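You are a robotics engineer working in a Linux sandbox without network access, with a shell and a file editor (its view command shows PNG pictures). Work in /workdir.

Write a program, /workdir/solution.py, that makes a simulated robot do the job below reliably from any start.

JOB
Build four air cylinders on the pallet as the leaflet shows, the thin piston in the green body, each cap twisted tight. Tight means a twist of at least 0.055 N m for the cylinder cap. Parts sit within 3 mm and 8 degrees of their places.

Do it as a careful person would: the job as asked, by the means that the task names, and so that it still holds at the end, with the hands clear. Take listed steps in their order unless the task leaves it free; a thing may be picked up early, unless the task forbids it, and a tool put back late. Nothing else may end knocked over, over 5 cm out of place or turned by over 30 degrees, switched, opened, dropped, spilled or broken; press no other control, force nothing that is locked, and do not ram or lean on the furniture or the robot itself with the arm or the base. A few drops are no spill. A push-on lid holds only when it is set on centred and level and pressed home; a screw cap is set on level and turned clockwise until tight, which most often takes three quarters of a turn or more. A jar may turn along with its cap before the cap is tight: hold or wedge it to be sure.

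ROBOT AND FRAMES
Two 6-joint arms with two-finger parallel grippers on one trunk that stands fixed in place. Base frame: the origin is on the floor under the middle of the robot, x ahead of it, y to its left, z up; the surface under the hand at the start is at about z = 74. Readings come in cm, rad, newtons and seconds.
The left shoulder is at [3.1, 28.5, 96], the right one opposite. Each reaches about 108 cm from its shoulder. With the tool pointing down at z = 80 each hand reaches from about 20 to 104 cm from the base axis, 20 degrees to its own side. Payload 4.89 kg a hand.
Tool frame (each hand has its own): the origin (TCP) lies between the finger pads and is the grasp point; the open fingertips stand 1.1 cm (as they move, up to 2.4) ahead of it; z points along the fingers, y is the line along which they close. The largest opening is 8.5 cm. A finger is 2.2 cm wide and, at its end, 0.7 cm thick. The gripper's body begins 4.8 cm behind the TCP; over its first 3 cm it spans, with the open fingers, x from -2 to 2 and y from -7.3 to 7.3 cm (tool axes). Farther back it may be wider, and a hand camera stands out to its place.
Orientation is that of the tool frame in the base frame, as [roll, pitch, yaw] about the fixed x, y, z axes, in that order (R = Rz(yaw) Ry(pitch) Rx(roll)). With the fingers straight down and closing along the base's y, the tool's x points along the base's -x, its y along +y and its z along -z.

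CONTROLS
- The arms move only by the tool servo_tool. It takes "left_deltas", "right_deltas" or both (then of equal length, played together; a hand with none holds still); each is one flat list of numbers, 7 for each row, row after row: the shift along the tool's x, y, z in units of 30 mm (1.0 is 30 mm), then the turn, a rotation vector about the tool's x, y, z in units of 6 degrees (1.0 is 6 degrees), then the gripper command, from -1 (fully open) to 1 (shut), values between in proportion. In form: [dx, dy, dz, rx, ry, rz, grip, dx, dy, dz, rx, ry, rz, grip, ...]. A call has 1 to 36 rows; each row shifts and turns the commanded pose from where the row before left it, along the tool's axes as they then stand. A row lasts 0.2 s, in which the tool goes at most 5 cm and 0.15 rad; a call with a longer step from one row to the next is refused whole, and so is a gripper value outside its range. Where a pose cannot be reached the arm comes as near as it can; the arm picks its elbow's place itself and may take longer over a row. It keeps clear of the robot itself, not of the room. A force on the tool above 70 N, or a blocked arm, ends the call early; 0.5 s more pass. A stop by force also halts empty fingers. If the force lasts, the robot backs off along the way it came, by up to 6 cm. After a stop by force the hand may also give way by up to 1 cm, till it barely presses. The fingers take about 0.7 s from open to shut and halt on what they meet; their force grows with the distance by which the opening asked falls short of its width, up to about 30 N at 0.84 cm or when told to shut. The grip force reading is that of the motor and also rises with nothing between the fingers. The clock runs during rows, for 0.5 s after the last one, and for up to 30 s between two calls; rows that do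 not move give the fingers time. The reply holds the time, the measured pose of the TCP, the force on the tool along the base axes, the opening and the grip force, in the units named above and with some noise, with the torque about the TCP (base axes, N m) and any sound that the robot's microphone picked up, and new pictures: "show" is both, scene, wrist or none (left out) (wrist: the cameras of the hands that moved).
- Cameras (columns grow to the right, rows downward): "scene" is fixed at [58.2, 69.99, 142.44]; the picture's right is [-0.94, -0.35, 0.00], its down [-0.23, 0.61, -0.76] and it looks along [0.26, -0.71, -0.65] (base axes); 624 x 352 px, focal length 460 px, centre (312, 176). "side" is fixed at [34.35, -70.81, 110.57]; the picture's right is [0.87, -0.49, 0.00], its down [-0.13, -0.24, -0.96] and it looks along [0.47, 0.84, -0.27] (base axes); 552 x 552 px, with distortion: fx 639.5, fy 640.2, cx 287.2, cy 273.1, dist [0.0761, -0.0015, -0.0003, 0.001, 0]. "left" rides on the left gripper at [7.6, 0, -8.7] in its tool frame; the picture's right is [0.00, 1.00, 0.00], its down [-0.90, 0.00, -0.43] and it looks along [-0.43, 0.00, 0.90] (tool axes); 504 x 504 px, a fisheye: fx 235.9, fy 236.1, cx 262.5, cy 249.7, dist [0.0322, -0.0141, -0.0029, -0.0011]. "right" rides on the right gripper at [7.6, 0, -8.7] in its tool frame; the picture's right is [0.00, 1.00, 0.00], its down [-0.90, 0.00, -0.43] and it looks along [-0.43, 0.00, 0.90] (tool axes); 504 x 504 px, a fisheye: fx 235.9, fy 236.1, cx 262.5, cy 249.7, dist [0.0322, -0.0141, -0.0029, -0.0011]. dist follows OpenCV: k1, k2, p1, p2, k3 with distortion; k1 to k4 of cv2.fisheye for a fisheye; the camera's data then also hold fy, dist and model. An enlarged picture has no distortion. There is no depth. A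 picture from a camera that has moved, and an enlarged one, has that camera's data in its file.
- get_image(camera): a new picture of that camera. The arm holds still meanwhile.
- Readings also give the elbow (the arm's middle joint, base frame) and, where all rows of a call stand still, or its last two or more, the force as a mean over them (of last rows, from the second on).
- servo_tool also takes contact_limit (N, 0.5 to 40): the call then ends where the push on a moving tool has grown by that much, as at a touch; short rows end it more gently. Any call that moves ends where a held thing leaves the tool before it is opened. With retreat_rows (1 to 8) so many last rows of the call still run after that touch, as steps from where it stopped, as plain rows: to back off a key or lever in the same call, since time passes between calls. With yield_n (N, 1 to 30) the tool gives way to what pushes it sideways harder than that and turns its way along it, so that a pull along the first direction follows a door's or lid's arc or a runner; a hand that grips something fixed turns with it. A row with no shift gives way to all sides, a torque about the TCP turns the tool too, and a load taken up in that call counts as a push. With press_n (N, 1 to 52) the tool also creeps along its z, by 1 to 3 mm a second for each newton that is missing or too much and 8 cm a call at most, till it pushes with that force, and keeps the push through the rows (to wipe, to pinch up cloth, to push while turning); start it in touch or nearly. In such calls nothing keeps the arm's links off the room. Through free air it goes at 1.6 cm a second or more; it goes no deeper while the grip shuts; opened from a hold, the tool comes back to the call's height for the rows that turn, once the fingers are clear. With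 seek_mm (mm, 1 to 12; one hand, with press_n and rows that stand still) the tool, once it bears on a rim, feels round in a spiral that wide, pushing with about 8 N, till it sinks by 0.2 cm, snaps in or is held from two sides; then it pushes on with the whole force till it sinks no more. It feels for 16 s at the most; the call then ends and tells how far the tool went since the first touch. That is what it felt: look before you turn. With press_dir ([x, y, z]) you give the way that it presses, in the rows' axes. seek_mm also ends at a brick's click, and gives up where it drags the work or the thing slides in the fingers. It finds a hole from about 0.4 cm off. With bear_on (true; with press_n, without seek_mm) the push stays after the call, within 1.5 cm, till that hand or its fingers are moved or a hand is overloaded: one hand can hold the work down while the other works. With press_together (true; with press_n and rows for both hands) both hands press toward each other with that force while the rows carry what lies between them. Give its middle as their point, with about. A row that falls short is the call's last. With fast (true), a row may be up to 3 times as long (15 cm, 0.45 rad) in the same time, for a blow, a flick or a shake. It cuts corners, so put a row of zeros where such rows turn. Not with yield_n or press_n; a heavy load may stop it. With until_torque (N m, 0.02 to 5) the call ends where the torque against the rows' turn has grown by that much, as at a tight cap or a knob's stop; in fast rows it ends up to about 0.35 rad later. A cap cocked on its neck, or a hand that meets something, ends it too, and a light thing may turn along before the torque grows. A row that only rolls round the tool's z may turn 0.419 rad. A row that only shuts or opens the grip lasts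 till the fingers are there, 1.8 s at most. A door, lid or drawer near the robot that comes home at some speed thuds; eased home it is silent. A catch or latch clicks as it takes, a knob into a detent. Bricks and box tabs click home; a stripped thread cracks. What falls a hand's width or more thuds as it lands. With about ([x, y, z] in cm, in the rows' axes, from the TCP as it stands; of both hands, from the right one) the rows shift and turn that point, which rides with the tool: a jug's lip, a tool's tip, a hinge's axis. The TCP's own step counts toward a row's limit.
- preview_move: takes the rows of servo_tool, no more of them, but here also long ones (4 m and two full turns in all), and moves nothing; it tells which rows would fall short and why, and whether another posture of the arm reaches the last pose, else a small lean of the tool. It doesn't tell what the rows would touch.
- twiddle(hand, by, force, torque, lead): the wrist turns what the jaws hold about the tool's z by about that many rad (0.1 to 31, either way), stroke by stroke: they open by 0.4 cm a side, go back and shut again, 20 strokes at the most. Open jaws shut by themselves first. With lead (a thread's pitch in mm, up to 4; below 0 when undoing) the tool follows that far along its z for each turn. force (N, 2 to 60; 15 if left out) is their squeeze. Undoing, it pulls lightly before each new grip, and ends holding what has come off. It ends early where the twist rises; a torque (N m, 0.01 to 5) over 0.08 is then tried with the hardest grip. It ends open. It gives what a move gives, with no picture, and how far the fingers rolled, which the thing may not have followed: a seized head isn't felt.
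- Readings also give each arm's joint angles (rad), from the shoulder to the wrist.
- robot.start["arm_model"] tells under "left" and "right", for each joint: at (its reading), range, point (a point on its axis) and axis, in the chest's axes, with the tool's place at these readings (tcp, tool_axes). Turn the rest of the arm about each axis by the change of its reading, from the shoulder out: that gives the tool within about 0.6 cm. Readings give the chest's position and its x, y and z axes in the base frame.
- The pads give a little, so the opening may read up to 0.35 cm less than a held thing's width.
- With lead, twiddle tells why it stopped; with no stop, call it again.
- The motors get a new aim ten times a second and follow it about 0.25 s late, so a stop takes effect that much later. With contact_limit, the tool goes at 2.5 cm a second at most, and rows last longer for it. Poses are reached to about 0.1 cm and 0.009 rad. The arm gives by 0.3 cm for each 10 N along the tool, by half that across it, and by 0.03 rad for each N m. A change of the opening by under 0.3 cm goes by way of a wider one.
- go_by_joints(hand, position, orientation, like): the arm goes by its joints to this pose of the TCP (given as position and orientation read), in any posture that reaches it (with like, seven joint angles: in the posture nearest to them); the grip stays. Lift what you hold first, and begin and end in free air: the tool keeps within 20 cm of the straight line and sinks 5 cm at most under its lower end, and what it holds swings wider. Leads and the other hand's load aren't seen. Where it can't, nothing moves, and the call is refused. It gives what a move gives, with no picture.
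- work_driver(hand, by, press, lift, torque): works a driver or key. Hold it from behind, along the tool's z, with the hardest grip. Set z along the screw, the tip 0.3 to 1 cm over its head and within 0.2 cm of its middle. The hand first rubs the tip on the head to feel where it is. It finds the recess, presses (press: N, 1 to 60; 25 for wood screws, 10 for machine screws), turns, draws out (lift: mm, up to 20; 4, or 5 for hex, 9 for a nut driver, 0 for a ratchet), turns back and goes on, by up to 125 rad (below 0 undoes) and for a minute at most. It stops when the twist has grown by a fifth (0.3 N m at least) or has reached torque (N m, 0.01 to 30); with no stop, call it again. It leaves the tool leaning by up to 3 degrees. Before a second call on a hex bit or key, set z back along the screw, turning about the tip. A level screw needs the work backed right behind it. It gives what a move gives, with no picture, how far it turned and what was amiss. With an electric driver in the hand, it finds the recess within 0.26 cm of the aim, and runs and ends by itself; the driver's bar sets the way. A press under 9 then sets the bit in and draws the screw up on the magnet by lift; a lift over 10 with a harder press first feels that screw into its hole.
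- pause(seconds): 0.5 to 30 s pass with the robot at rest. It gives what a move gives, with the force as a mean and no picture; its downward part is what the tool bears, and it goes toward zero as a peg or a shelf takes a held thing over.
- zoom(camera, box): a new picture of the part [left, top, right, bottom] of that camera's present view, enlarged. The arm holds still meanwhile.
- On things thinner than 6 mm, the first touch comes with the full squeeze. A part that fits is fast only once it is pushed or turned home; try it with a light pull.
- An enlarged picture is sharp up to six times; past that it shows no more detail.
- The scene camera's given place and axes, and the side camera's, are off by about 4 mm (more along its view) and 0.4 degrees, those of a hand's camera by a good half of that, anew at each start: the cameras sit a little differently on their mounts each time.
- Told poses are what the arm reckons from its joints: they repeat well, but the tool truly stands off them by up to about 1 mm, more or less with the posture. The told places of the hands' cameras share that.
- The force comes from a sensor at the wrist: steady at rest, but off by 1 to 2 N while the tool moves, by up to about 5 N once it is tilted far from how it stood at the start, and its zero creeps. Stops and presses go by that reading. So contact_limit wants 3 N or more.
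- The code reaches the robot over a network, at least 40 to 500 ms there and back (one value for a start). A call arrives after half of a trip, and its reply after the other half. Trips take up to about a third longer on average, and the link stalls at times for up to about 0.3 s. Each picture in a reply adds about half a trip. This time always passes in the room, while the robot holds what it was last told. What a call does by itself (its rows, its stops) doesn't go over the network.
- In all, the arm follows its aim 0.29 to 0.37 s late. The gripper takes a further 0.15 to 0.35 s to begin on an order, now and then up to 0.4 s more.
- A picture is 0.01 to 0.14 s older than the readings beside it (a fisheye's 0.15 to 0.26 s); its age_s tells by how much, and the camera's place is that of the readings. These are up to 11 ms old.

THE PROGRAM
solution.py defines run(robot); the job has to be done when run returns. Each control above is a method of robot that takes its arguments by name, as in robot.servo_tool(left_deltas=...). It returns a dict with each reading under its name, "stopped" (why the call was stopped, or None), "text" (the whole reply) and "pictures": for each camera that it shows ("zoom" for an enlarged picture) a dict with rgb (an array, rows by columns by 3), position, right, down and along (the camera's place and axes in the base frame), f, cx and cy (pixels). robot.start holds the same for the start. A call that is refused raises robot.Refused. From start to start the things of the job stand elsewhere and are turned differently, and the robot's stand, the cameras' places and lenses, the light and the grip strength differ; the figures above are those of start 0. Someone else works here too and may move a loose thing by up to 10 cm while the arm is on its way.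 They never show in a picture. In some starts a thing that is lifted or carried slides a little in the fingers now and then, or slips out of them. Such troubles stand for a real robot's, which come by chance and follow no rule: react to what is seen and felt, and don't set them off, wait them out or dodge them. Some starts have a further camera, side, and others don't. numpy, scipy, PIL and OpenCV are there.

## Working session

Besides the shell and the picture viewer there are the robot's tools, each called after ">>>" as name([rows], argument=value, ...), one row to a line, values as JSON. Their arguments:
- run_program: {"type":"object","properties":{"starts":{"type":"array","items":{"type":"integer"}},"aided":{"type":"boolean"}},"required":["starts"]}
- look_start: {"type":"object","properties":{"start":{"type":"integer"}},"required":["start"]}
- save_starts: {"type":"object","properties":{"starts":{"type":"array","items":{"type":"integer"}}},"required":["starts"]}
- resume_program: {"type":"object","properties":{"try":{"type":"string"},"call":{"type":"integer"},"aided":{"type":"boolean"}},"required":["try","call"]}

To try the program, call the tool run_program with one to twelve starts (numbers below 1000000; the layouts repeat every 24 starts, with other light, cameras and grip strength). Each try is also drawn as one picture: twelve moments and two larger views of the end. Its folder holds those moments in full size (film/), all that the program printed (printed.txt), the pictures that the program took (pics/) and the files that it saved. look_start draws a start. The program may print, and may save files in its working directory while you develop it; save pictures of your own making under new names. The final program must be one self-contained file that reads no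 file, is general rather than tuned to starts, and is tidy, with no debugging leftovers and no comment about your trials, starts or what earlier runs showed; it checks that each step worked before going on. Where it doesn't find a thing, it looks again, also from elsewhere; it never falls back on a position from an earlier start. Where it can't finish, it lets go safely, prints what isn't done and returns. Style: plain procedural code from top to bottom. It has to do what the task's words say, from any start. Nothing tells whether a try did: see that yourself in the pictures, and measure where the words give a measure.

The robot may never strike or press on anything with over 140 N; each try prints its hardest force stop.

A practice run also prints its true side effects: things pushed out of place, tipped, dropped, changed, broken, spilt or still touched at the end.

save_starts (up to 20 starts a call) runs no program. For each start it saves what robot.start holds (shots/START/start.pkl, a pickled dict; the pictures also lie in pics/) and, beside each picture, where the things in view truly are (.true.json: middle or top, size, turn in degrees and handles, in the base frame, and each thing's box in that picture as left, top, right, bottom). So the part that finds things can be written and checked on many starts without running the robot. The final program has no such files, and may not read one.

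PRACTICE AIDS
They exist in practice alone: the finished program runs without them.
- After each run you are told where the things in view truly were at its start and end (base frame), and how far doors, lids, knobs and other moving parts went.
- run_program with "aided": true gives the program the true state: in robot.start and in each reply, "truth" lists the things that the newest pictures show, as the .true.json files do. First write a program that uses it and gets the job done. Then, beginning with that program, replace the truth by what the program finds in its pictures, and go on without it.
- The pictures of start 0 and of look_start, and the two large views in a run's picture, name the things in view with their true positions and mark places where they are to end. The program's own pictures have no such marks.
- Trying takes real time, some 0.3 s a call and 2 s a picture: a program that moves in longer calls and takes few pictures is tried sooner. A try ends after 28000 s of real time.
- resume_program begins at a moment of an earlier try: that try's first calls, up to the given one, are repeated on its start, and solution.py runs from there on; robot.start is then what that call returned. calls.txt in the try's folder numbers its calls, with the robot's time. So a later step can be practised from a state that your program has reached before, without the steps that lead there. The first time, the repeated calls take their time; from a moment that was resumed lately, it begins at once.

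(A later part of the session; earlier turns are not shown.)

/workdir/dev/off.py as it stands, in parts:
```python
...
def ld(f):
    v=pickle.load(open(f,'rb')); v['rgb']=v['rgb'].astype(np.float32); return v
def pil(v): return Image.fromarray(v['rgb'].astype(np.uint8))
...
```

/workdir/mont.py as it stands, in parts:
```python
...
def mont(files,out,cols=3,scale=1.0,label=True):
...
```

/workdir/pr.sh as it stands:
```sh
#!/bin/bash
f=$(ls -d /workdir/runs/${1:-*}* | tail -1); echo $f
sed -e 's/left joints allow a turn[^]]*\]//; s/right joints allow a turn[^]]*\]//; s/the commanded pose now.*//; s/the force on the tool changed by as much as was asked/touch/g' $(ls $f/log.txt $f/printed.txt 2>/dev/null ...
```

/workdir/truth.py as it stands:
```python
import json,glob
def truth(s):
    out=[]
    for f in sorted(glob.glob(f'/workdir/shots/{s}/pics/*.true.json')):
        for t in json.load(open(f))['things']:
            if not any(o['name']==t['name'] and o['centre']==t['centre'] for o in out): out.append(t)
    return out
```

```bash
cd /workdir; ./pr.sh 031_start103 200 | head -70
```

```text
/workdir/runs/031_start103
calib left [0.082 0.086 0.31 ] 0.9519230769230769
calib right [-0.117 -0.159  0.288] 0.9775641025641025
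overview (38, 14, -10, -32) 0
pallet [88.438  7.972 78.04 ] 0.97
parts oran(80,35) oran(72,31) gree(92,33) cap(73,-7) cap(92,-5) cap(87,-14) cap(78,-19) silv(81,23) wide(70,2) wide(91,24) wide(80,11) thin(82,-4) spri(79,6) spri(74,9) spri(93,-16) spri(75,3)
ADD green body [92.  32.6] -> [85.1 13.8] room 1.5 left tilt 0.0 yaws 0 0 via None t 51.7
#9   see green body [91.477 31.635 73.999] 0.04
Trouble: the green body is not where it was.
#10 t 79.4 [92.1  32.45 80.81]
overview (38, 14, -10, -32) 0
pallet [88.462  7.97  78.04 ] 0.96
parts oran(80,35) oran(72,32) cap(73,-7) cap(87,-14) cap(92,-5) cap(78,-19) silv(81,23) wide(70,2) wide(91,24) wide(80,11) thin(82,-4) spri(74,9) spri(79,6) spri(75,3) spri(93,-16)
hover [100.   28.2  80. ] 0.7 -40 left 15
overview (-42, -21, 6, 26, 46) 0
pallet [88.454  7.982 78.04 ] 0.96
parts oran(80,35) oran(72,32) cap(73,-7) cap(87,-14) cap(92,-5) cap(78,-19) silv(81,23) wide(80,11) wide(91,24) wide(70,2) thin(82,-4) spri(79,6) spri(75,4) spri(74,9) spri(93,-16)
hover [100.   28.2  80. ] 0.7 -40 left 15
hover [85.1 13.8 78. ] 1.5 0 left 0
#29   seated [-0.07  0.25  0.04] [-0.   0.2] 0.09
Trouble: no green body was found.
#30 t 223.0 [85.15 13.69 82.66]
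overview (38, 14, -10, -32) 0
pallet [88.514  7.941 78.04 ] 0.94
parts oran(80,35) oran(72,31) cap(73,-7) cap(87,-14) cap(92,-5) cap(78,-19) silv(81,23) wide(80,11) wide(70,2) wide(91,24) thin(82,-4) spri(79,6) spri(74,9) spri(93,-16) spri(75,3)
hover [100.   28.2  80. ] 0.8 -40 left 15
overview (-42, -21, 6, 26, 46) 0
pallet [88.507  7.933 78.04 ] 0.97
parts oran(80,35) oran(72,32) cap(73,-7) cap(87,-14) cap(92,-5) cap(78,-19) silv(81,23) wide(80,11) wide(91,24) wide(70,2) thin(82,-4) spri(75,3) spri(79,6) spri(74,9) spri(93,-16)
hover [100.   28.2  80. ] 0.8 -40 left 15
hover [85.2 13.7 78. ] 1.5 0 left 0
#49   seated [-0.24   0.544  0.072] [0.2 0.2] 0.10
Trouble: no green body was found.
#50 t 365.0 [85.26 13.66 82.66]
overview (38, 14, -10, -32) 0
pallet [88.469  7.973 78.04 ] 0.96
parts oran(80,35) oran(72,32) cap(73,-7) cap(87,-14) cap(92,-5) cap(78,-19) silv(81,23) wide(70,2) wide(80,11) wide(91,24) thin(82,-4) spri(74,9) spri(93,-16) spri(79,6) spri(75,3)
hover [100.   28.2  80. ] 0.8 -40 left 15
overview (-42, -21, 6, 26, 46) 0
pallet [88.482  7.939 78.04 ] 0.97
parts oran(80,35) oran(72,31) cap(73,-7) cap(87,-14) cap(92,-5) cap(78,-19) silv(81,23) wide(80,11) wide(91,24) wide(70,2) thin(82,-4) spri(79,6) spri(75,3) spri(74,9) spri(93,-16)
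hover [100.   28.2  80. ] 0.8 -40 left 15
hover [85.2 13.7 78. ] 1.5 0 left 0
#69   seated [-0.215  0.588  0.009] [-0.   0.1] 0.09
Trouble: no green body was found.
#70 t 508.7 [85.2  13.74 82.66]
overview (38, 14, -10, -32) 0
pallet [88.455  7.937 78.04 ] 0.95
parts oran(80,35) oran(72,31) cap(73,-7) cap(87,-14) cap(92,-5) cap(78,-19) silv(81,23) wide(80,11) wide(70,2) wide(91,24) thin(82,-4) spri(74,9) spri(93,-16) spri(79,6) spri(75,3)
hover [100.   28.4  80. ] 0.7 -40 left 15
overview (-42, -21, 6, 26, 46) 0
pallet [88.48   7.921 78.04 ] 0.97
parts oran(81,35) oran(72,31) cap(73,-7) cap(87,-14) cap(92,-5) cap(78,-19) silv(81,23) wide(80,11) wide(70,2) wide(91,24) thin(82,-4) spri(79,6) spri(74,9) spri(93,-16) spri(75,3)
hover [100.   28.4  80. ] 0.7 -40 left 15
hover [85.2 13.7 78. ] 1.5 0 left 0
#89   seated [-0.102  0.326  0.034] [-0.1 -0. ] 0.09
Trouble: no green body was found.
#90 t 651.2 [85.19 13.77 82.54]
overview (38, 14, -10, -32) 0
pallet [88.442  7.931 78.04 ] 0.95
parts oran(80,35) oran(72,31) cap(73,-7) cap(92,-5) cap(87,-14) cap(78,-19) silv(81,23) wide(80,11) wide(70,2) wide(91,24) thin(82,-4) spri(79,6) spri(93,-16) spri(74,9) spri(75,3)
hover [100.   28.2  80. ] 0.7 -40 left 15
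overview (-42, -21, 6, 26, 46) 0
pallet [88.468  7.929 78.04 ] 0.97
parts oran(80,35) oran(72,31) cap(73,-7) cap(87,-14) cap(92,-5) cap(78,-19) silv(81,23) wide(80,11) wide(91,24) wide(70,2) thin(82,-4) spri(79,6) spri(74,9) spri(75,3) spri(93,-16)
hover [100.   28.2  80. ] 0.7 -40 left 15
hover [85.2 13.7 78. ] 1.5 0 left 0
#109   seated [-0.257  0.613  0.056] [-0.4  0.1] 0.09
Trouble: no green body was found.
#110 t 794.9 [85.04 13.83 82.61]
```

```bash
cd /workdir; ./pr.sh 031_start102 220 | awk '/ADD cap/{c++} c>=2' | grep -v "  bear\|^overview" | head -120
```

```text
ADD cap [72.5  2.6] -> [87.8 22.6] room 1.5 left tilt 0.0 yaws 0 10 via None t 625.5
#89   see cap [72.573  2.71  74.046] 0.76
#90   see cap [72.602  2.703 74.051] 0.77
  gap 4.0 4.0 35.0
#91   held [0.01  0.001 0.017] [0.1 0.2] 0.67 gap 3.91  mouth [ 0.186 -0.052 -0.001] 0.91
#92   held [ 0.003 -0.002 -0.012] [0.1 0.3] 0.71 gap 3.91  mouth [-0.009 -0.011  0.   ] 0.78
  miss [-0.002 -0.032 -0.024]  miss [-0.031  0.015  0.096]  miss [ 0.059 -0.025 -0.034]
  sunk [ 0.008 -0.012 -0.324] [-0.5 -0.4  0.5]
#93   seated [-0.002  0.014  0.086] [ 0.3 -0.1] 0.76
hover [88.  22.5 80.4] 1.5 30 left 0
#94   seated [ 0.011 -0.058  0.097] [0.3 0.2] 0.74
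  zero [-0.133  0.033 -0.233  0.033] touch [-0.03  -0.009  0.049]
  twists [-0.014 -0.014 -0.005  0.108  0.127  0.106  0.116  0.167]
#95   seated [-0.075  0.05   0.059] [ 0.3 -0.1] 0.73
ADD cap [77.2 -4.9] -> [80.6 11.5] room 1.5 left tilt 0.0 yaws 0 10 via None t 696.4
#96   see cap [77.341 -4.801 74.011] 0.78
#97   see cap [77.343 -4.793 74.017] 0.78
  gap 3.97 4.0 34.1
#98   held [ 0.008 -0.004 -0.003] [0.3 0.1] 0.62 gap 3.97  mouth [ 0.036  0.012 -0.   ] 0.85
#99   held [0.003 0.006 0.003] [0.3 0.1] 0.63 gap 3.97  mouth [-0.001  0.021 -0.   ] 0.81
  miss [ 0.04  -0.049  0.03 ]  miss [-0.     0.031  0.03 ]  miss [-0.     0.011 -0.07 ]
  sunk [-0.02  -0.009 -0.29 ] [ 0.1 -0.8 -0.5]
#100   seated [ 0.018 -0.01   0.089] [0.3 0. ] 0.75
hover [80.7 11.5 80.4] 1.5 30 left 0
#101   seated [ 0.01  -0.024  0.079] [0.2 0.2] 0.72
  zero [ 0.7  -0.1  -0.4   0.03] touch [-0.042 -0.001  0.029]
  twists [-0.011 -0.011 -0.012  0.13   0.12   0.17   0.09   0.11 ]
#102   seated [-0.143  0.024  0.074] [ 0.3 -0.1] 0.75
ADD cap [88.4 -6.6] -> [87.2 11.1] room 1.5 left tilt 12.5 yaws -25 10 via None t 766.4
#103   see cap [88.422 -6.535 74.016] 0.81
#104   see cap [88.424 -6.53  74.051] 0.75
  gap 4.0 4.0 37.5
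glide failed left stopped in row 9 (left hand): the held thing left the tool; the commanded pose is now the measured one [86.957 11.09  86.04 ] [86.02  4.05 87.48] [ 0.058 -0.006  0.242]  | stopped in row 9 (left hand): 
Trouble: the left hand did not arrive (stopped in row 9 (left hand): the held thing left the tool; the commanded pose is now the measured one).
#105 t 783.7 [86.02  4.05 87.48]
pallet [84.25  16.996 78.04 ] 0.82
parts
hover [ 87.6 -14.1  80. ] 1.5 40 right 0
hover [87.6 -0.1 80. ] 1.5 15 right 5
#114 #115 EXAMINE cap [87.6 -7.1 74. ] [87.67 -7.05 74.84] [-0.01 -0.01 -1.  ] 0.96 0
RIGHT cap [87.7 -7.  74.8] room 1.0 left [ 3. 35.] width 4.00 (array([68.25 , -5.004, 74.   ]), np.int64(70), -65) t 827.5
  gap 3.91 4.002400340678569 41.1
  set down [68.244 -5.019 75.956] 3.91
hover [ 68.2 -12.   80. ] 1.5 0 left 0
hover [68.2  2.  80. ] 1.5 0 left 0
#116 #117 EXAMINE cap [68.2 -5.  74. ] [66.6  -7.62 76.06] [-0.53  0.82  0.22] 0.24 0
Trouble: the cap is not where it was set down.
#118 t 879.2 [68.22  2.   85.83]
pallet [84.246 17.003 78.04 ] 0.80
parts
hover [ 67.  -15.5  80. ] 1.5 0 right 0
hover [67.  -1.5 80. ] 1.5 0 right 0
#127 #128 EXAMINE cap [67.  -8.5 74. ] [66.94 -8.4  74.88] [-0.06 -0.07 -1.  ] 0.88 0
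RIGHT cap [66.9 -8.4 74.9] room 1.0 left [48. 35.] width 4.00 (array([74.246, -4.997, 74.   ]), np.int64(95), -65) t 925.2
  gap 4.0 4.000000000000001 33.2
  set down [74.293 -4.965 75.89 ] 4.0
hover [ 70.3 -12.   80. ] 1.5 -10 left 0
hover [74.3  2.  80. ] 1.5 0 left 0
#129 #130 EXAMINE cap [74.3 -5.  74. ] [73.87 -3.9  74.42] [-0.01  0.   -1.  ] 0.94 0
RIGHT cap [73.9 -3.9 74.4] room 1.0 left [-24.  35.] width 4.00 (array([68.246,  2.003, 74.   ]), np.int64(85), -65) t 976.9
  gap 4.0 4.000000000000001 40.9
  set down [68.353  1.981 75.971] 3.97
hover [68.4 -5.  80. ] 1.5 0 left 0
hover [68.4  9.  80. ] 1.5 0 left 0
#131 #132 EXAMINE cap [68.4  2.  74. ] [68.37  3.06 74.84] [-0. -0. -1.] 0.91 0
RIGHT cap [68.4  3.1 74.8] room 1.0 left [38. 35.] width 4.00 (array([68.246, -4.997, 74.   ]), np.int64(70), -65) t 1020.8
  gap 3.97 3.9999999999999996 34.2
  set down [68.318 -4.92  75.957] 3.97
hover [ 68.3 -11.9  80. ] 1.5 0 left 0
hover [68.3  2.1 80. ] 1.5 0 left 0
#133 #134 EXAMINE cap [68.3 -4.9 74. ] [69.17 -3.95 74.36] [ 0. -0. -1.] 0.94 0
RIGHT cap [69.2 -4.  74.4] room 1.0 left [79. 35.] width 4.00 (array([73.246,  3.003, 74.   ]), np.int64(-115), -65) t 1063.0
  gap 3.97 4.001083082689494 41.4
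  set down [73.267  3.008 75.953] 3.97
hover [73.3 -4.  80. ] 1.5 0 left 0
hover [73.3 10.  80. ] 1.5 0 left 0
#135 #136 EXAMINE cap [73.3  3.  74. ] [72.33  1.15 74.47] [ 0.01 -0.02  1.  ] 0.83 0
ADD cap [72.3  1.2] -> [87.1 11. ] room 1.5 left tilt 0.0 yaws 0 10 via None t 1116.1
#137   see cap [72.367  1.127 74.03 ] 0.76
#138   see cap [72.378  1.165 74.006] 0.78
  gap 3.97 4.0 34.7
glide failed left stopped in row 11 (left hand): the held thing left the tool; the commanded pose is now the measured one [87.192 11.009 86.1  ] [87.23 10.96 86.12] [ 0.002 -0.002  0.005]  | stopped in row 11 (left hand)
Trouble: the left hand did not arrive (stopped in row 11 (left hand): the held thing left the tool; the commanded pose is now the measured one).
#139 t 1134.0 [87.23 10.96 86.12]
pallet [84.216 16.999 78.04 ] 0.81
parts
hover [81.6 15.4 84. ] 1.5 0 left 0
hover [81.6 29.4 84. ] 1.5 0 left 0
#148 #149 EXAMINE cap [81.6 22.4 78. ] [81.38 23.04 80.13] [-0.  0. -1.] 0.98 0
RIGHT cap [81.4 23.  80.1] room 1.0 left [-44.  35.] width 4.00 (array([68.216, -5.001, 74.   ]), np.int64(70), -65) t 1182.8
  gap 3.04 4.000000000000002 1.4
Trouble: the fingers missed the cap.
#150 t 1199.2 [80.94 23.43 82.67]
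pallet [84.273 17.004 78.04 ] 0.82
parts
hover [81.6 16.4 84. ] 1.5 0 left 0
hover [81.6 30.4 84. ] 1.5 0 left 0
#159 #160 EXAMINE cap [81.6 23.4 78. ] [81.56 23.11 80.14] [-0. -0. -1.] 0.98 0
RIGHT cap [81.6 23.1 80.1] room 1.0 left [48. 35.] width 4.00 (array([68.273, -4.996, 74.   ]), np.int64(70), -65) t 1246.0
  gap 3.04 4.0 0.1
Trouble: the fingers missed the cap.
#161 t 1263.4 [81.2  22.48 82.73]
pallet [84.198 17.188 78.04 ] 0.82
parts
hover [81.5 15.5 84. ] 1.5 0 left 0
hover [81.5 29.5 84. ] 1.5 0 left 0
#170 #171 EXAMINE cap [81.5 22.5 78. ] [81.37 23.19 80.09] [ 0.01 -0.   -1.  ] 0.98 0
RIGHT cap [81.4 23.2 80.1] room 1.0 left [118.  35.] width 4.00 (array([68.198, -4.812, 74.   ]), np.int64(70), -65) t 1310.0
  gap 2.67 4.0018715592174114 1.8
Trouble: the fingers missed the cap.
#172 t 1328.1 [81.57 22.48 82.7 ]
#173
Cylinder 1 (orange body): done.
Cylinder 2 (silver body): not done: cap, tightening.
Cylinder 3 (green body): done.
Cylinder 4 (orange body): done.
```

```bash
cd /workdir; cat dev/off.py; cat mont.py; ls runs/031_start102 | tr '\n' ' ' | cut -c1-3000
```

```text
import pickle,sys,os,glob
_d=os.path.dirname(os.path.abspath(__file__))
for _f in sorted(glob.glob(_d+'/p[0-9]_*.py')): exec(compile(open(_f).read(),_f,'exec'))
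def note(*a,**k): print(*a,**k)
np.set_printoptions(precision=3, suppress=True, linewidth=200)
from PIL import Image
sys.path.insert(0,_d+'/..')
from mont import mont
def lv(f,h,mount=None,toolframe=False):
    pic,last=pickle.load(open(f,'rb')); mp,ma=mount or (CAMERA_PLACE,CAMERA_AXES)
    p,R=np.array(last[h+'_position']),Rotation.from_euler('xyz',last[h+'_orientation']).as_matrix()
    if toolframe: p,R=np.zeros(3),np.eye(3)
    return dict(rgb=pic['rgb'].astype(np.float32),eye=p+R@mp,axes=R@ma,f=pic['f'],centre=np.array([pic['cx'],pic['cy']]),gap=last[h+'_finger_gap'],last=last,p=p,R=R)
def mountof(D,h,gs=(5,2)):
    r=mount_from_fingers([lv(f'{D}/fing_{h}_{g}.pkl',h,toolframe=True) for g in gs]); return r[:2],r[2]
def draw(v,model,p,R,scale=1):
    im=cv2.resize(v['rgb'].astype(np.uint8),None,fx=scale,fy=scale)
    for name,pts,U,N in placed(v,model,p,R):
        if not len(U): continue
        o,s=find_edges(channel(v,name),U,N,2)
        for u,a,b in zip(U,o,s): cv2.circle(im,tuple(int(round(c)) for c in (u+.5)*scale-.5),1,(0,255,0) if abs(a)<1.3 and b>.9 else (255,0,255),-1)
    return Image.fromarray(im)
def ld(f):
    v=pickle.load(open(f,'rb')); v['rgb']=v['rgb'].astype(np.float32); return v
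def pil(v): return Image.fromarray(v['rgb'].astype(np.uint8))
from truth import truth
def oldtiles(s):
    D=f'/workdir/runs/008_start{s}'; M={h:mountof(D,h)[0] for h in ('left','right')}; V=[]
    for f in sorted(glob.glob(D+'/tile*.pkl')):
        h='right' if '_-19' in f else 'left'; v=lv(f,h,M[h]); v['hidden']=finger_mask(v,v['p'],v['R'],v['gap']); V.append(v)
    return V

def tiles(s):
    if s<24: return oldtiles(s)
    return [ld(f) for f in sorted(glob.glob(f'/workdir/runs/018_start{s}/tile*.pkl'))]
SS=(24,25,2,27,28,29,6,31,32,33,10,11)
import sys
from PIL import Image, ImageDraw
def mont(files,out,cols=3,scale=1.0,label=True):
    ims=[Image.open(f).convert('RGB') if isinstance(f,str) else f for f in files]
    w=max(i.size[0] for i in ims); h=max(i.size[1] for i in ims)
    w=int(w*scale);h=int(h*scale)
    rows=(len(ims)+cols-1)//cols
    W=Image.new('RGB',(w*cols,h*rows))
    for k,m in enumerate(ims):
        m=m.resize((int(m.size[0]*scale),int(m.size[1]*scale)),Image.LANCZOS)
        if label and isinstance(files[k],str):
            ImageDraw.Draw(m).text((2,2),files[k].split('/')[-1],fill=(255,255,0))
        W.paste(m,((k%cols)*w,(k//cols)*h))
    W.save(out)
if __name__=='__main__':
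    mont(sys.argv[4:],sys.argv[1],int(sys.argv[2]),float(sys.argv[3]))
001_tile.pkl 002_tile.pkl 003_tile.pkl 004_tile.pkl 005_tile.pkl 006_tile.pkl 007_tile.pkl 008_tile.pkl 009_pick.pkl 010_pick.pkl 011_ins.pkl 012_ins.pkl 013_done.pkl 014_pick.pkl 015_pick.pkl 016_ins.pkl 017_ins.pkl 018_done.pkl 019_pick.pkl 020_pick.pkl 021_ins.pkl 022_ins.pkl 023_done.pkl 024_pick.pkl 025_pick.pkl 026_ins.pkl 027_ins.pkl 028_done.pkl 029_pick.pkl 030_pick.pkl 031_ins.pkl 032_ins.pkl 033_done.pkl 034_pick.pkl 035_pick.pkl 036_ins.pkl 037_ins.pkl 038_done.pkl 039_pick.pkl 040_pick.pkl 041_ins.pkl 042_ins.pkl 043_done.pkl 044_pick.pkl 045_pick.pkl 046_ins.pkl 047_ins.pkl 048_done.pkl 049_pick.pkl 050_pick.pkl 051_ins.pkl 052_ins.pkl 053_done.pkl 054_pick.pkl 055_pick.pkl 056_ins.pkl 057_ins.pkl 058_done.pkl 059_pick.pkl 060_pick.pkl 061_trouble_scene.png 062_tile.pkl 063_tile.pkl 064_tile.pkl 065_tile.pkl 066_tile.pkl 067_tile.pkl 068_tile.pkl 069_tile.pkl 070_stray.pkl 071_stray.pkl 072_pick.pkl 073_pick.pkl 074_ins.pkl 075_ins.pkl 076_done.pkl 077_pick.pkl 078_pick.pkl 079_ins.pkl 080_ins.pkl 081_done.pkl 082_pick.pkl 083_pick.pkl 084_ins.pkl 085_ins.pkl 086_done.pkl 087_done.pkl 088_done.pkl 089_pick.pkl 090_pick.pkl 091_ins.pkl 092_ins.pkl 093_done.pkl 094_done.pkl 095_done.pkl 096_pick.pkl 097_pick.pkl 098_ins.pkl 099_ins.pkl 100_done.pkl 101_done.pkl 102_done.pkl 103_pick.pkl 104_pick.pkl 105_trouble_scene.png 106_tile.pkl 107_tile.pkl 108_tile.pkl 109_tile.pkl 110_tile.pkl 111_tile.pkl 112_tile.pkl 113_tile.pkl 114_stray.pkl 115_stray.pkl 116_stray.pkl 117_stray.pkl 118_trouble_scene.png 119_tile.pkl 120_tile.pkl 121_tile.pkl 122_tile.pkl 123_tile.pkl 124_tile.pkl 125_tile.pkl 126_tile.pkl 127_stray.pkl 128_stray.pkl 129_stray.pkl 130_stray.pkl 131_stray.pkl 132_stray.pkl 133_stray.pkl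 134_stray.pkl 135_stray.pkl 136_stray.pkl 137_pick.pkl 138_pick.pkl 139_trouble_scene.png 140_tile.pkl 141_tile.pkl 142_tile.pkl 143_tile.pkl 144_tile.pkl 145_tile.pkl 146_tile.pkl 147_tile.pkl 148_stray.pkl 149_stray.pkl 150_trouble_scene.png 151_tile.pkl 152_tile.pkl 153_tile.pkl 154_tile.pkl 155_tile.pkl 156_tile.pkl 157_tile.pkl 158_tile.pkl 159_stray.pkl 160_stray.pkl 161_trouble_scene.png 162_tile.pkl 163_tile.pkl 164_tile.pkl 165_tile.pkl 166_tile.pkl 167_tile.pkl 168_tile.pkl 169_tile.pkl 170_stray.pkl 171_stray.pkl 172_trouble_scene.png 173_end_scene.png calls.txt film film.png log.txt pics printed.txt solution.py 
```

```bash
cd /workdir; ./pr.sh 031_start105 200 | awk '/Trouble/{c++} c>=1' | grep -v "  bear\|^overview\|^hover\|  miss\|  see \|  held\|seated\|zero" | head -70; echo; ./pr.sh 031_start106 200 | grep -v "^overview" | sed -n 1,40p; ./pr.sh 031_start98 200 | grep -B12 Trouble
```

```text
Trouble: the left hand did not arrive (stopped in row 10 (left hand): the held thing left the tool; the commanded pose is now the measured one).
#78 t 524.1 [82.77 20.79 86.  ]
pallet [86.065 15.145 78.04 ] 0.81
parts cap(78,-11) cap(72,-2)
#87 #88 EXAMINE cap [76.2 13.8 74. ] [76.3  13.77 74.78] [-0.05 -0.06 -1.  ] 0.71 0
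RIGHT cap [76.3 13.8 74.8] room 1.0 left [21. 35.] width 4.01 (array([70.065,  6.145, 74.   ]), np.int64(-95), -65) t 572.9
  gap 4.0 4.014128353843894 24.4
  set down [70.02   6.18  75.886] 3.96
#89 #90 EXAMINE cap [70.   6.2 74. ] [69.46  4.85 74.44] [-0.05 -0.04 -1.  ] 0.81 0
RIGHT cap [69.5  4.8 74.4] room 1.0 left [39. 35.] width 4.00 (array([73.065, 12.145, 74.   ]), np.int64(-110), -65) t 618.4
  gap 3.92 4.0 24.5
  set down [73.116 12.18  75.833] 3.92
#91 #92 EXAMINE cap [73.1 12.2 74. ] [72.8  11.03 74.8 ] [-0. -0. -1.] 0.91 0
RIGHT cap [72.8 11.  74.8] room 1.0 left [56. 35.] width 4.00 (array([70.065, 19.145, 74.   ]), np.int64(-80), -65) t 662.4
  gap 3.96 4.0 23.2
  set down [70.002 19.138 75.883] 3.96
#93 #94 EXAMINE cap [70.  19.1 74. ] [70.19 17.92 74.43] [-0.02  0.   -1.  ] 0.91 0
RIGHT cap [70.2 17.9 74.4] room 1.0 left [-16.  35.] width 4.00 (array([70.065,  6.145, 74.   ]), np.int64(-95), -65) t 705.4
  gap 3.96 4.0 23.7
glide failed left stopped in row 6 (left hand): the held thing left the tool; the commanded pose is now the measured one [69.903  4.298 81.191] [69.82 17.37 87.43] [ 0.409 -1.373 -1.394]  | heard: thu
Trouble: the left hand did not arrive (stopped in row 6 (left hand): the held thing left the tool; the commanded pose is now the measured one).
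#95 t 723.9 [69.82 17.37 87.43]
pallet [86.065 15.158 78.04 ] 0.80
parts cap(78,-11) cap(72,-2)
#104 #105 EXAMINE cap [77.6 20.6 74. ] [77.62 20.4  74.36] [-0.01  0.   -1.  ] 0.90 0
RIGHT cap [77.6 20.4 74.4] room 0.6 left [-4. 35.] width 4.00 (array([70.065,  6.158, 74.   ]), np.int64(-95), -65) t 774.5
  gap 3.83 3.9999999999999987 28.1
  set down [69.996  6.154 76.034] 3.47
#106 #107 EXAMINE cap [70.   6.2 74. ] [70.24  4.58 74.76] [-0.04 -0.04 -1.  ] 0.93 0
RIGHT cap [70.2  4.6 74.8] room 1.0 left [43. 35.] width 4.00 (array([73.065, 12.158, 74.   ]), np.int64(-110), -65) t 819.1
  gap 3.96 4.000000000000002 24.3
  set down [73.139 12.184 75.83 ] 3.96
#108 #109 EXAMINE cap [73.1 12.2 74. ] [72.82 10.83 74.39] [-0.04 -0.03 -1.  ] 0.94 0
RIGHT cap [72.8 10.8 74.4] room 1.0 left [35. 35.] width 4.00 (array([70.065, 19.158, 74.   ]), np.int64(-80), -65) t 864.5
  gap 3.96 4.000000000000002 23.2
  set down [70.132 19.154 75.823] 3.92
#110 #111 EXAMINE cap [70.1 19.2 74. ] [70.36 17.5  74.76] [ 0. -0. -1.] 0.88 0
RIGHT cap [70.4 17.5 74.8] room 0.5 left [127.  35.] width 4.00 (array([70.065,  6.158, 74.   ]), np.int64(-95), -65) t 907.1
  gap 3.92 4.000489877718461 28.2
  set down [70.04   6.185 75.87 ] 3.92
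#112 #113 EXAMINE cap [70.   6.2 74. ] [70.11  4.89 74.34] [-0. -0. -1.] 0.95 0
RIGHT cap [70.1  4.9 74.3] room 1.0 left [90. 35.] width 4.00 (array([70.065, 13.158, 74.   ]), np.int64(-100), -65) t 959.9
  gap 3.92 4.000000000000001 23.3
  set down [70.111 13.149 75.878] 3.92
#114 #115 EXAMINE cap [70.1 13.1 74. ] [69.95 11.91 74.76] [-0.   -0.01 -1.  ] 0.89 0
Trouble: the cap cannot be brought to its pocket.
#116 t 1006.5 [70.12 20.2  85.88]
pallet [86.101 15.117 78.04 ] 0.80
parts cap(78,-11) cap(72,-2)
#125 #126 EXAMINE cap [69.9 11.8 74. ] [69.88 11.91 74.86] [-0.06 -0.07 -1.  ] 0.88 0
RIGHT cap [69.9 11.9 74.9] room 1.0 left [51. 35.] width 4.00 (array([74.101,  5.117, 74.   ]), np.int64(-105), -65) t 1048.3
  gap 3.96 3.9999999999999987 23.1
  set down [74.068  5.115 75.887] 3.96
#127 #128 EXAMINE cap [74.1  5.1 74. ] [73.95  3.38 74.41] [-0.01  0.   -1.  ] 0.90 0
RIGHT cap [74.   3.4 74.4] room 0.7 left [-14.  35.] width 4.00 (array([70.101, 11.117, 74.   ]), np.int64(-100), -65) t 1104.1
  gap 3.96 4.000000000000001 27.9
  set down [70.07  11.056 75.93 ] 3.96
#129 #130 EXAMINE cap [70.1 11.1 74. ] [69.77  9.35 74.78] [-0.01 -0.01 -1.  ] 0.90 0
RIGHT cap [69.8  9.3 74.8] room 1.0 left [39. 35.] width 4.00 (array([72.101, 17.117, 74.   ]), np.int64(-95), -65) t 1146.3
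  gap 3.96 3.999999999999999 23.2
  set down [72.128 17.202 75.898] 3.96
#131 #132 EXAMINE cap [72.1 17.2 74. ] [71.83 16.03 74.41] [-0.04 -0.03 -1.  ] 0.88 0
RIGHT cap [71.8 16.  74.4] room 1.0 left [32. 35.] width 4.00 (array([70.101,  6.117, 74.   ]), np.int64(-95), -65) t 1190.5
  gap 3.96 4.0 28.9
  set down [70.122  6.09  75.851] 3.96
#133 #134 EXAMINE cap [70.1  6.1 74. ] [70.26  4.27 74.48] [0.04 0.04 1.  ] 0.95 0
ADD cap [70.2  4.3] -> [82.7 20.8] room 1.5 left tilt 0.0 yaws 0 10 via None t 1235.7
  gap 3.92 4.0 24.2
  sunk [-0.013  0.002 -0.33 ] [0.3 0.4 0.7]
  twists [-0.007  0.011  0.021  0.173  0.182  0.143  0.063  0.143]

/workdir/runs/031_start106
calib left [-0.464 -0.052  0.324] 0.9519230769230769
calib right [-0.118 -0.214 -0.287] 1.0
pallet [91.448  9.116 78.04 ] 0.82
parts oran(75,3) oran(104,30) gree(90,26) cap(79,-16) cap(70,-12) cap(90,-20) cap(87,-12) silv(79,31) wide(89,-6) wide(75,-4) wide(95,32) thin(73,13) spri(104,-22) spri(80,19) spri(76,-22) spri(85,21)
ADD silver body [79.2 30.6] -> [88.3 15. ] room 1.5 left tilt 0.0 yaws 35 0 via None t 45.5
#9   see silver body [79.156 30.584 74.011] 0.88
#10   see silver body [79.156 30.58  73.99 ] 0.75
  gap 4.0 4.0 25.2
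#11   held [-0.016 -0.008 -0.041] [-0.1  0.3] 0.73 gap 4.0  mouth [ 0.021 -0.048  0.   ] 1.00
#12   held [ 0.015  0.006 -0.003] [-0.3  0.2] 0.67 gap 4.0  mouth [-0.016  0.031  0.002] 1.00
  miss [ 0.063 -0.016 -0.067]  miss [-0.051  0.043  0.043]  miss [-0.011  0.023  0.013]
  sunk [-0.011  0.013 -0.607] [-0.2  0.2  0. ]
#13   seated [-0.02   0.001  0.018] [0.1 0. ] 0.73
ADD orange body [103.7  29.7] -> [94.9 14.8] room 0.3 left tilt 17.5 yaws -25 0 via None t 97.2
  travel left [103.4  29.9  81.1] [0.4 2.2 0.4]
#14   see orange body [104.286  29.86   73.998] 0.11
Trouble: the orange body is not where it was.
#15 t 106.1 [103.39  29.9   81.09]
pallet [91.478  9.166 78.04 ] 0.88
parts oran(76,3) gree(90,26) cap(79,-16) cap(70,-12) cap(90,-20) cap(87,-12) wide(76,-4) wide(89,-6) wide(95,32) thin(73,13) spri(104,-22) spri(80,19) spri(76,-22) spri(85,21)
hover [98.2 21.  80. ] 1.5 0 left 15
hover [102.2  35.   80. ] 1.4 50 left 30
  end contrast 0.44#24 #25 EXAMINE orange body [110.2  28.   74. ] [110.22  28.    75.24] [ 0.01 -0.    1.  ] 0.90 0
ADD orange body [110.2  28. ] -> [94.9 14.9] room -7.7 left tilt 40.0 yaws 30 0 via [79.478 10.166 74.   ] t 166.4
Trouble: the orange body cannot be reached.
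#26 t 166.4 [101.82  34.49  85.85]
  travel left [ 84.3  38.  106. ] [0.  0.1 3. ]
pallet [91.466  9.154 78.04 ] 0.89
parts oran(75,3) oran(110,28) gree(90,26) cap(69,-12) cap(79,-16) cap(90,-20) cap(87,-12) wide(89,-6) wide(75,-4) wide(95,32) thin(73,13) spri(104,-22) spri(80,19) spri(76,-22) spri(85,21)
ADD orange body [110.3  28. ] -> [94.9 14.9] room -7.8 left tilt 40.0 yaws 30 0 via [79.466 10.154 74.   ] t 217.8
Trouble: the orange body cannot be reached.
#35 t 217.8 [ 84.31 -32.08 106.  ]
pallet [91.478  9.15  78.04 ] 0.89
parts oran(76,3) oran(110,28) gree(90,26) cap(69,-12) cap(79,-16) cap(90,-20) cap(87,-12) wide(89,-6) wide(76,-4) wide(95,32) thin(73,13) spri(104,-22) spri(80,19) spri(76,-22) spri(85,21)
ADD orange body [110.3  28.1] -> [94.9 14.9] room -7.8 left tilt 40.0 yaws 30 0 via [79.478 10.15  74.   ] t 258.7
Trouble: the orange body cannot be reached.
#44 t 258.7 [ 84.29 -32.01 105.99]
pallet [91.462  9.146 78.04 ] 0.89
parts oran(75,3) oran(110,28) gree(90,26) cap(70,-12) cap(79,-16) cap(87,-12) cap(90,-20) wide(75,-4) wide(89,-6) wide(95,32) thin(73,13) spri(104,-22) spri(80,19) spri(76,-22) spri(85,21)
hover [77.7  7.7 80.4] 1.5 30 right 0
#95   seated [ 0.014 -0.005  0.049] [0.1 0.1] 0.74
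  zero [ 0.433  0.067  0.233 -0.02 ] touch [-0.027 -0.03   0.009]
  bear 18 0 [77.69  7.64 82.72] [-2.4 -2.6 17.3  0. ]
  bear 33 0 [77.68  7.62 82.68] [-3.9   -3.    32.6   -0.011]
  bear 46 0 [77.69  7.61 82.66] [-5.2   -3.5   47.    -0.032]
  bear 46 25 [77.69  7.62 82.65] [-2.2   -1.2   45.7    0.099]
  bear 46 8.75 [77.7   7.64 82.65] [-3.   -0.8  47.4   0.01]
  bear 46 8.75 [77.67  7.63 82.64] [-3.2   -0.9   46.1   -0.011]
  bear 46 8.75 [77.62  7.62 82.16] [ 0.6    1.2   38.8   -0.011]
  bear 46 8.75 [77.48  7.55 79.94] [3.4   1.1   9.3   0.001]
  twists [ 0.02   0.009 -0.012  0.119  0.029  0.009  0.009  0.021]
Trouble: the cap did not come tight.
```

```bash
cd /workdir; cat > dev/t26.py <<'EOF'
from off import *
ims=[]
for r,ns in (("031_start102",(114,116,127,129,131,133,135,136,148,149)),("031_start105",(87,89,91,93,104,106,131,133))):
    for n in ns:
        v=ld(f"/workdir/runs/{r}/{n:03d}_stray.pkl"); im=pil(v)
        from PIL import ImageDraw
        ImageDraw.Draw(im).text((4,4),f"{r[-3:]} {n}",fill=(255,0,0)); ims.append(im)
mont(ims,"/workdir/m.png",6,0.6)
EOF
cd dev; python3 t26.py
```

```text
(no output)
```

View /workdir/m.png

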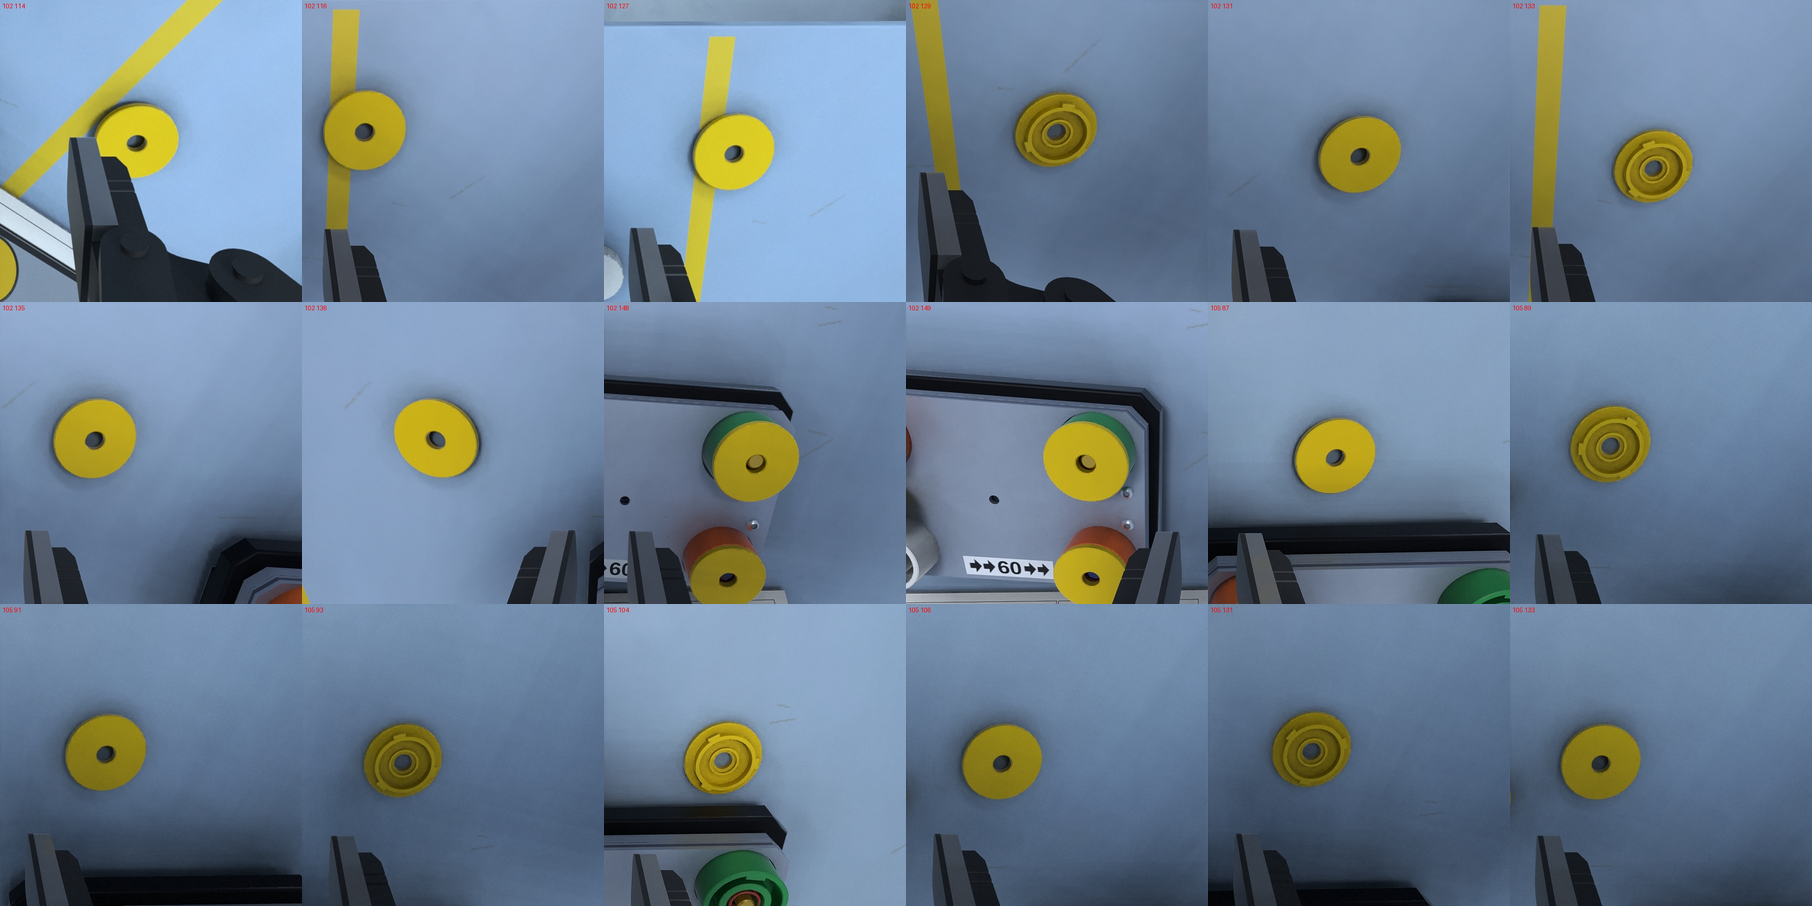

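```bash
cd /workdir; cat > dev/t26.py <<'EOF'
from off import *
R="/workdir/runs/031_start"
ims=[Image.open(R+"102/173_end_scene.png").resize((1008,569)), ]
a=[pil(ld(R+f"102/{n}_tile.pkl")) for n in (142,143)]
b=[pil(ld(R+f"106/{n:03d}_stray.pkl")) for n in (24,25)]+[pil(ld(R+"106/017_tile.pkl")), pil(ld(R+"103/012_tile.pkl"))]
mont(a+b,"/workdir/m.png",3,1.0)
mont([R+"102/173_end_scene.png",R+"106/026_trouble_scene.png",R+"103/010_trouble_scene.png",glob.glob(R+"98/*trouble*")[0]],"/workdir/m2.png",2,1.4)
EOF
cd dev; python3 t26.py; cd ..; grep -n "" runs/031_start98/calls.txt | sed -n 408,428p | cut -c1-260
```

```text
408:408 731.1 s servo_tool
409:409 733.8 s servo_tool
410:410 736.5 s servo_tool
411:411 738.2 s servo_tool
412:412 740.1 s servo_tool
413:413 741.4 s servo_tool
414:414 741.5 s get_image
415:415 743.7 s servo_tool
416:416 745.3 s servo_tool
417:417 750.4 s servo_tool
418:418 752.8 s servo_tool
419:419 756.5 s servo_tool
420:420 756.6 s zoom
421:421 756.9 s zoom
422:422 760.0 s servo_tool
423:423 760.2 s zoom
424:424 760.4 s zoom
425:425 764.8 s servo_tool
426:426 767.0 s servo_tool
427:427 771.4 s servo_tool
428:428 771.5 s zoom
```

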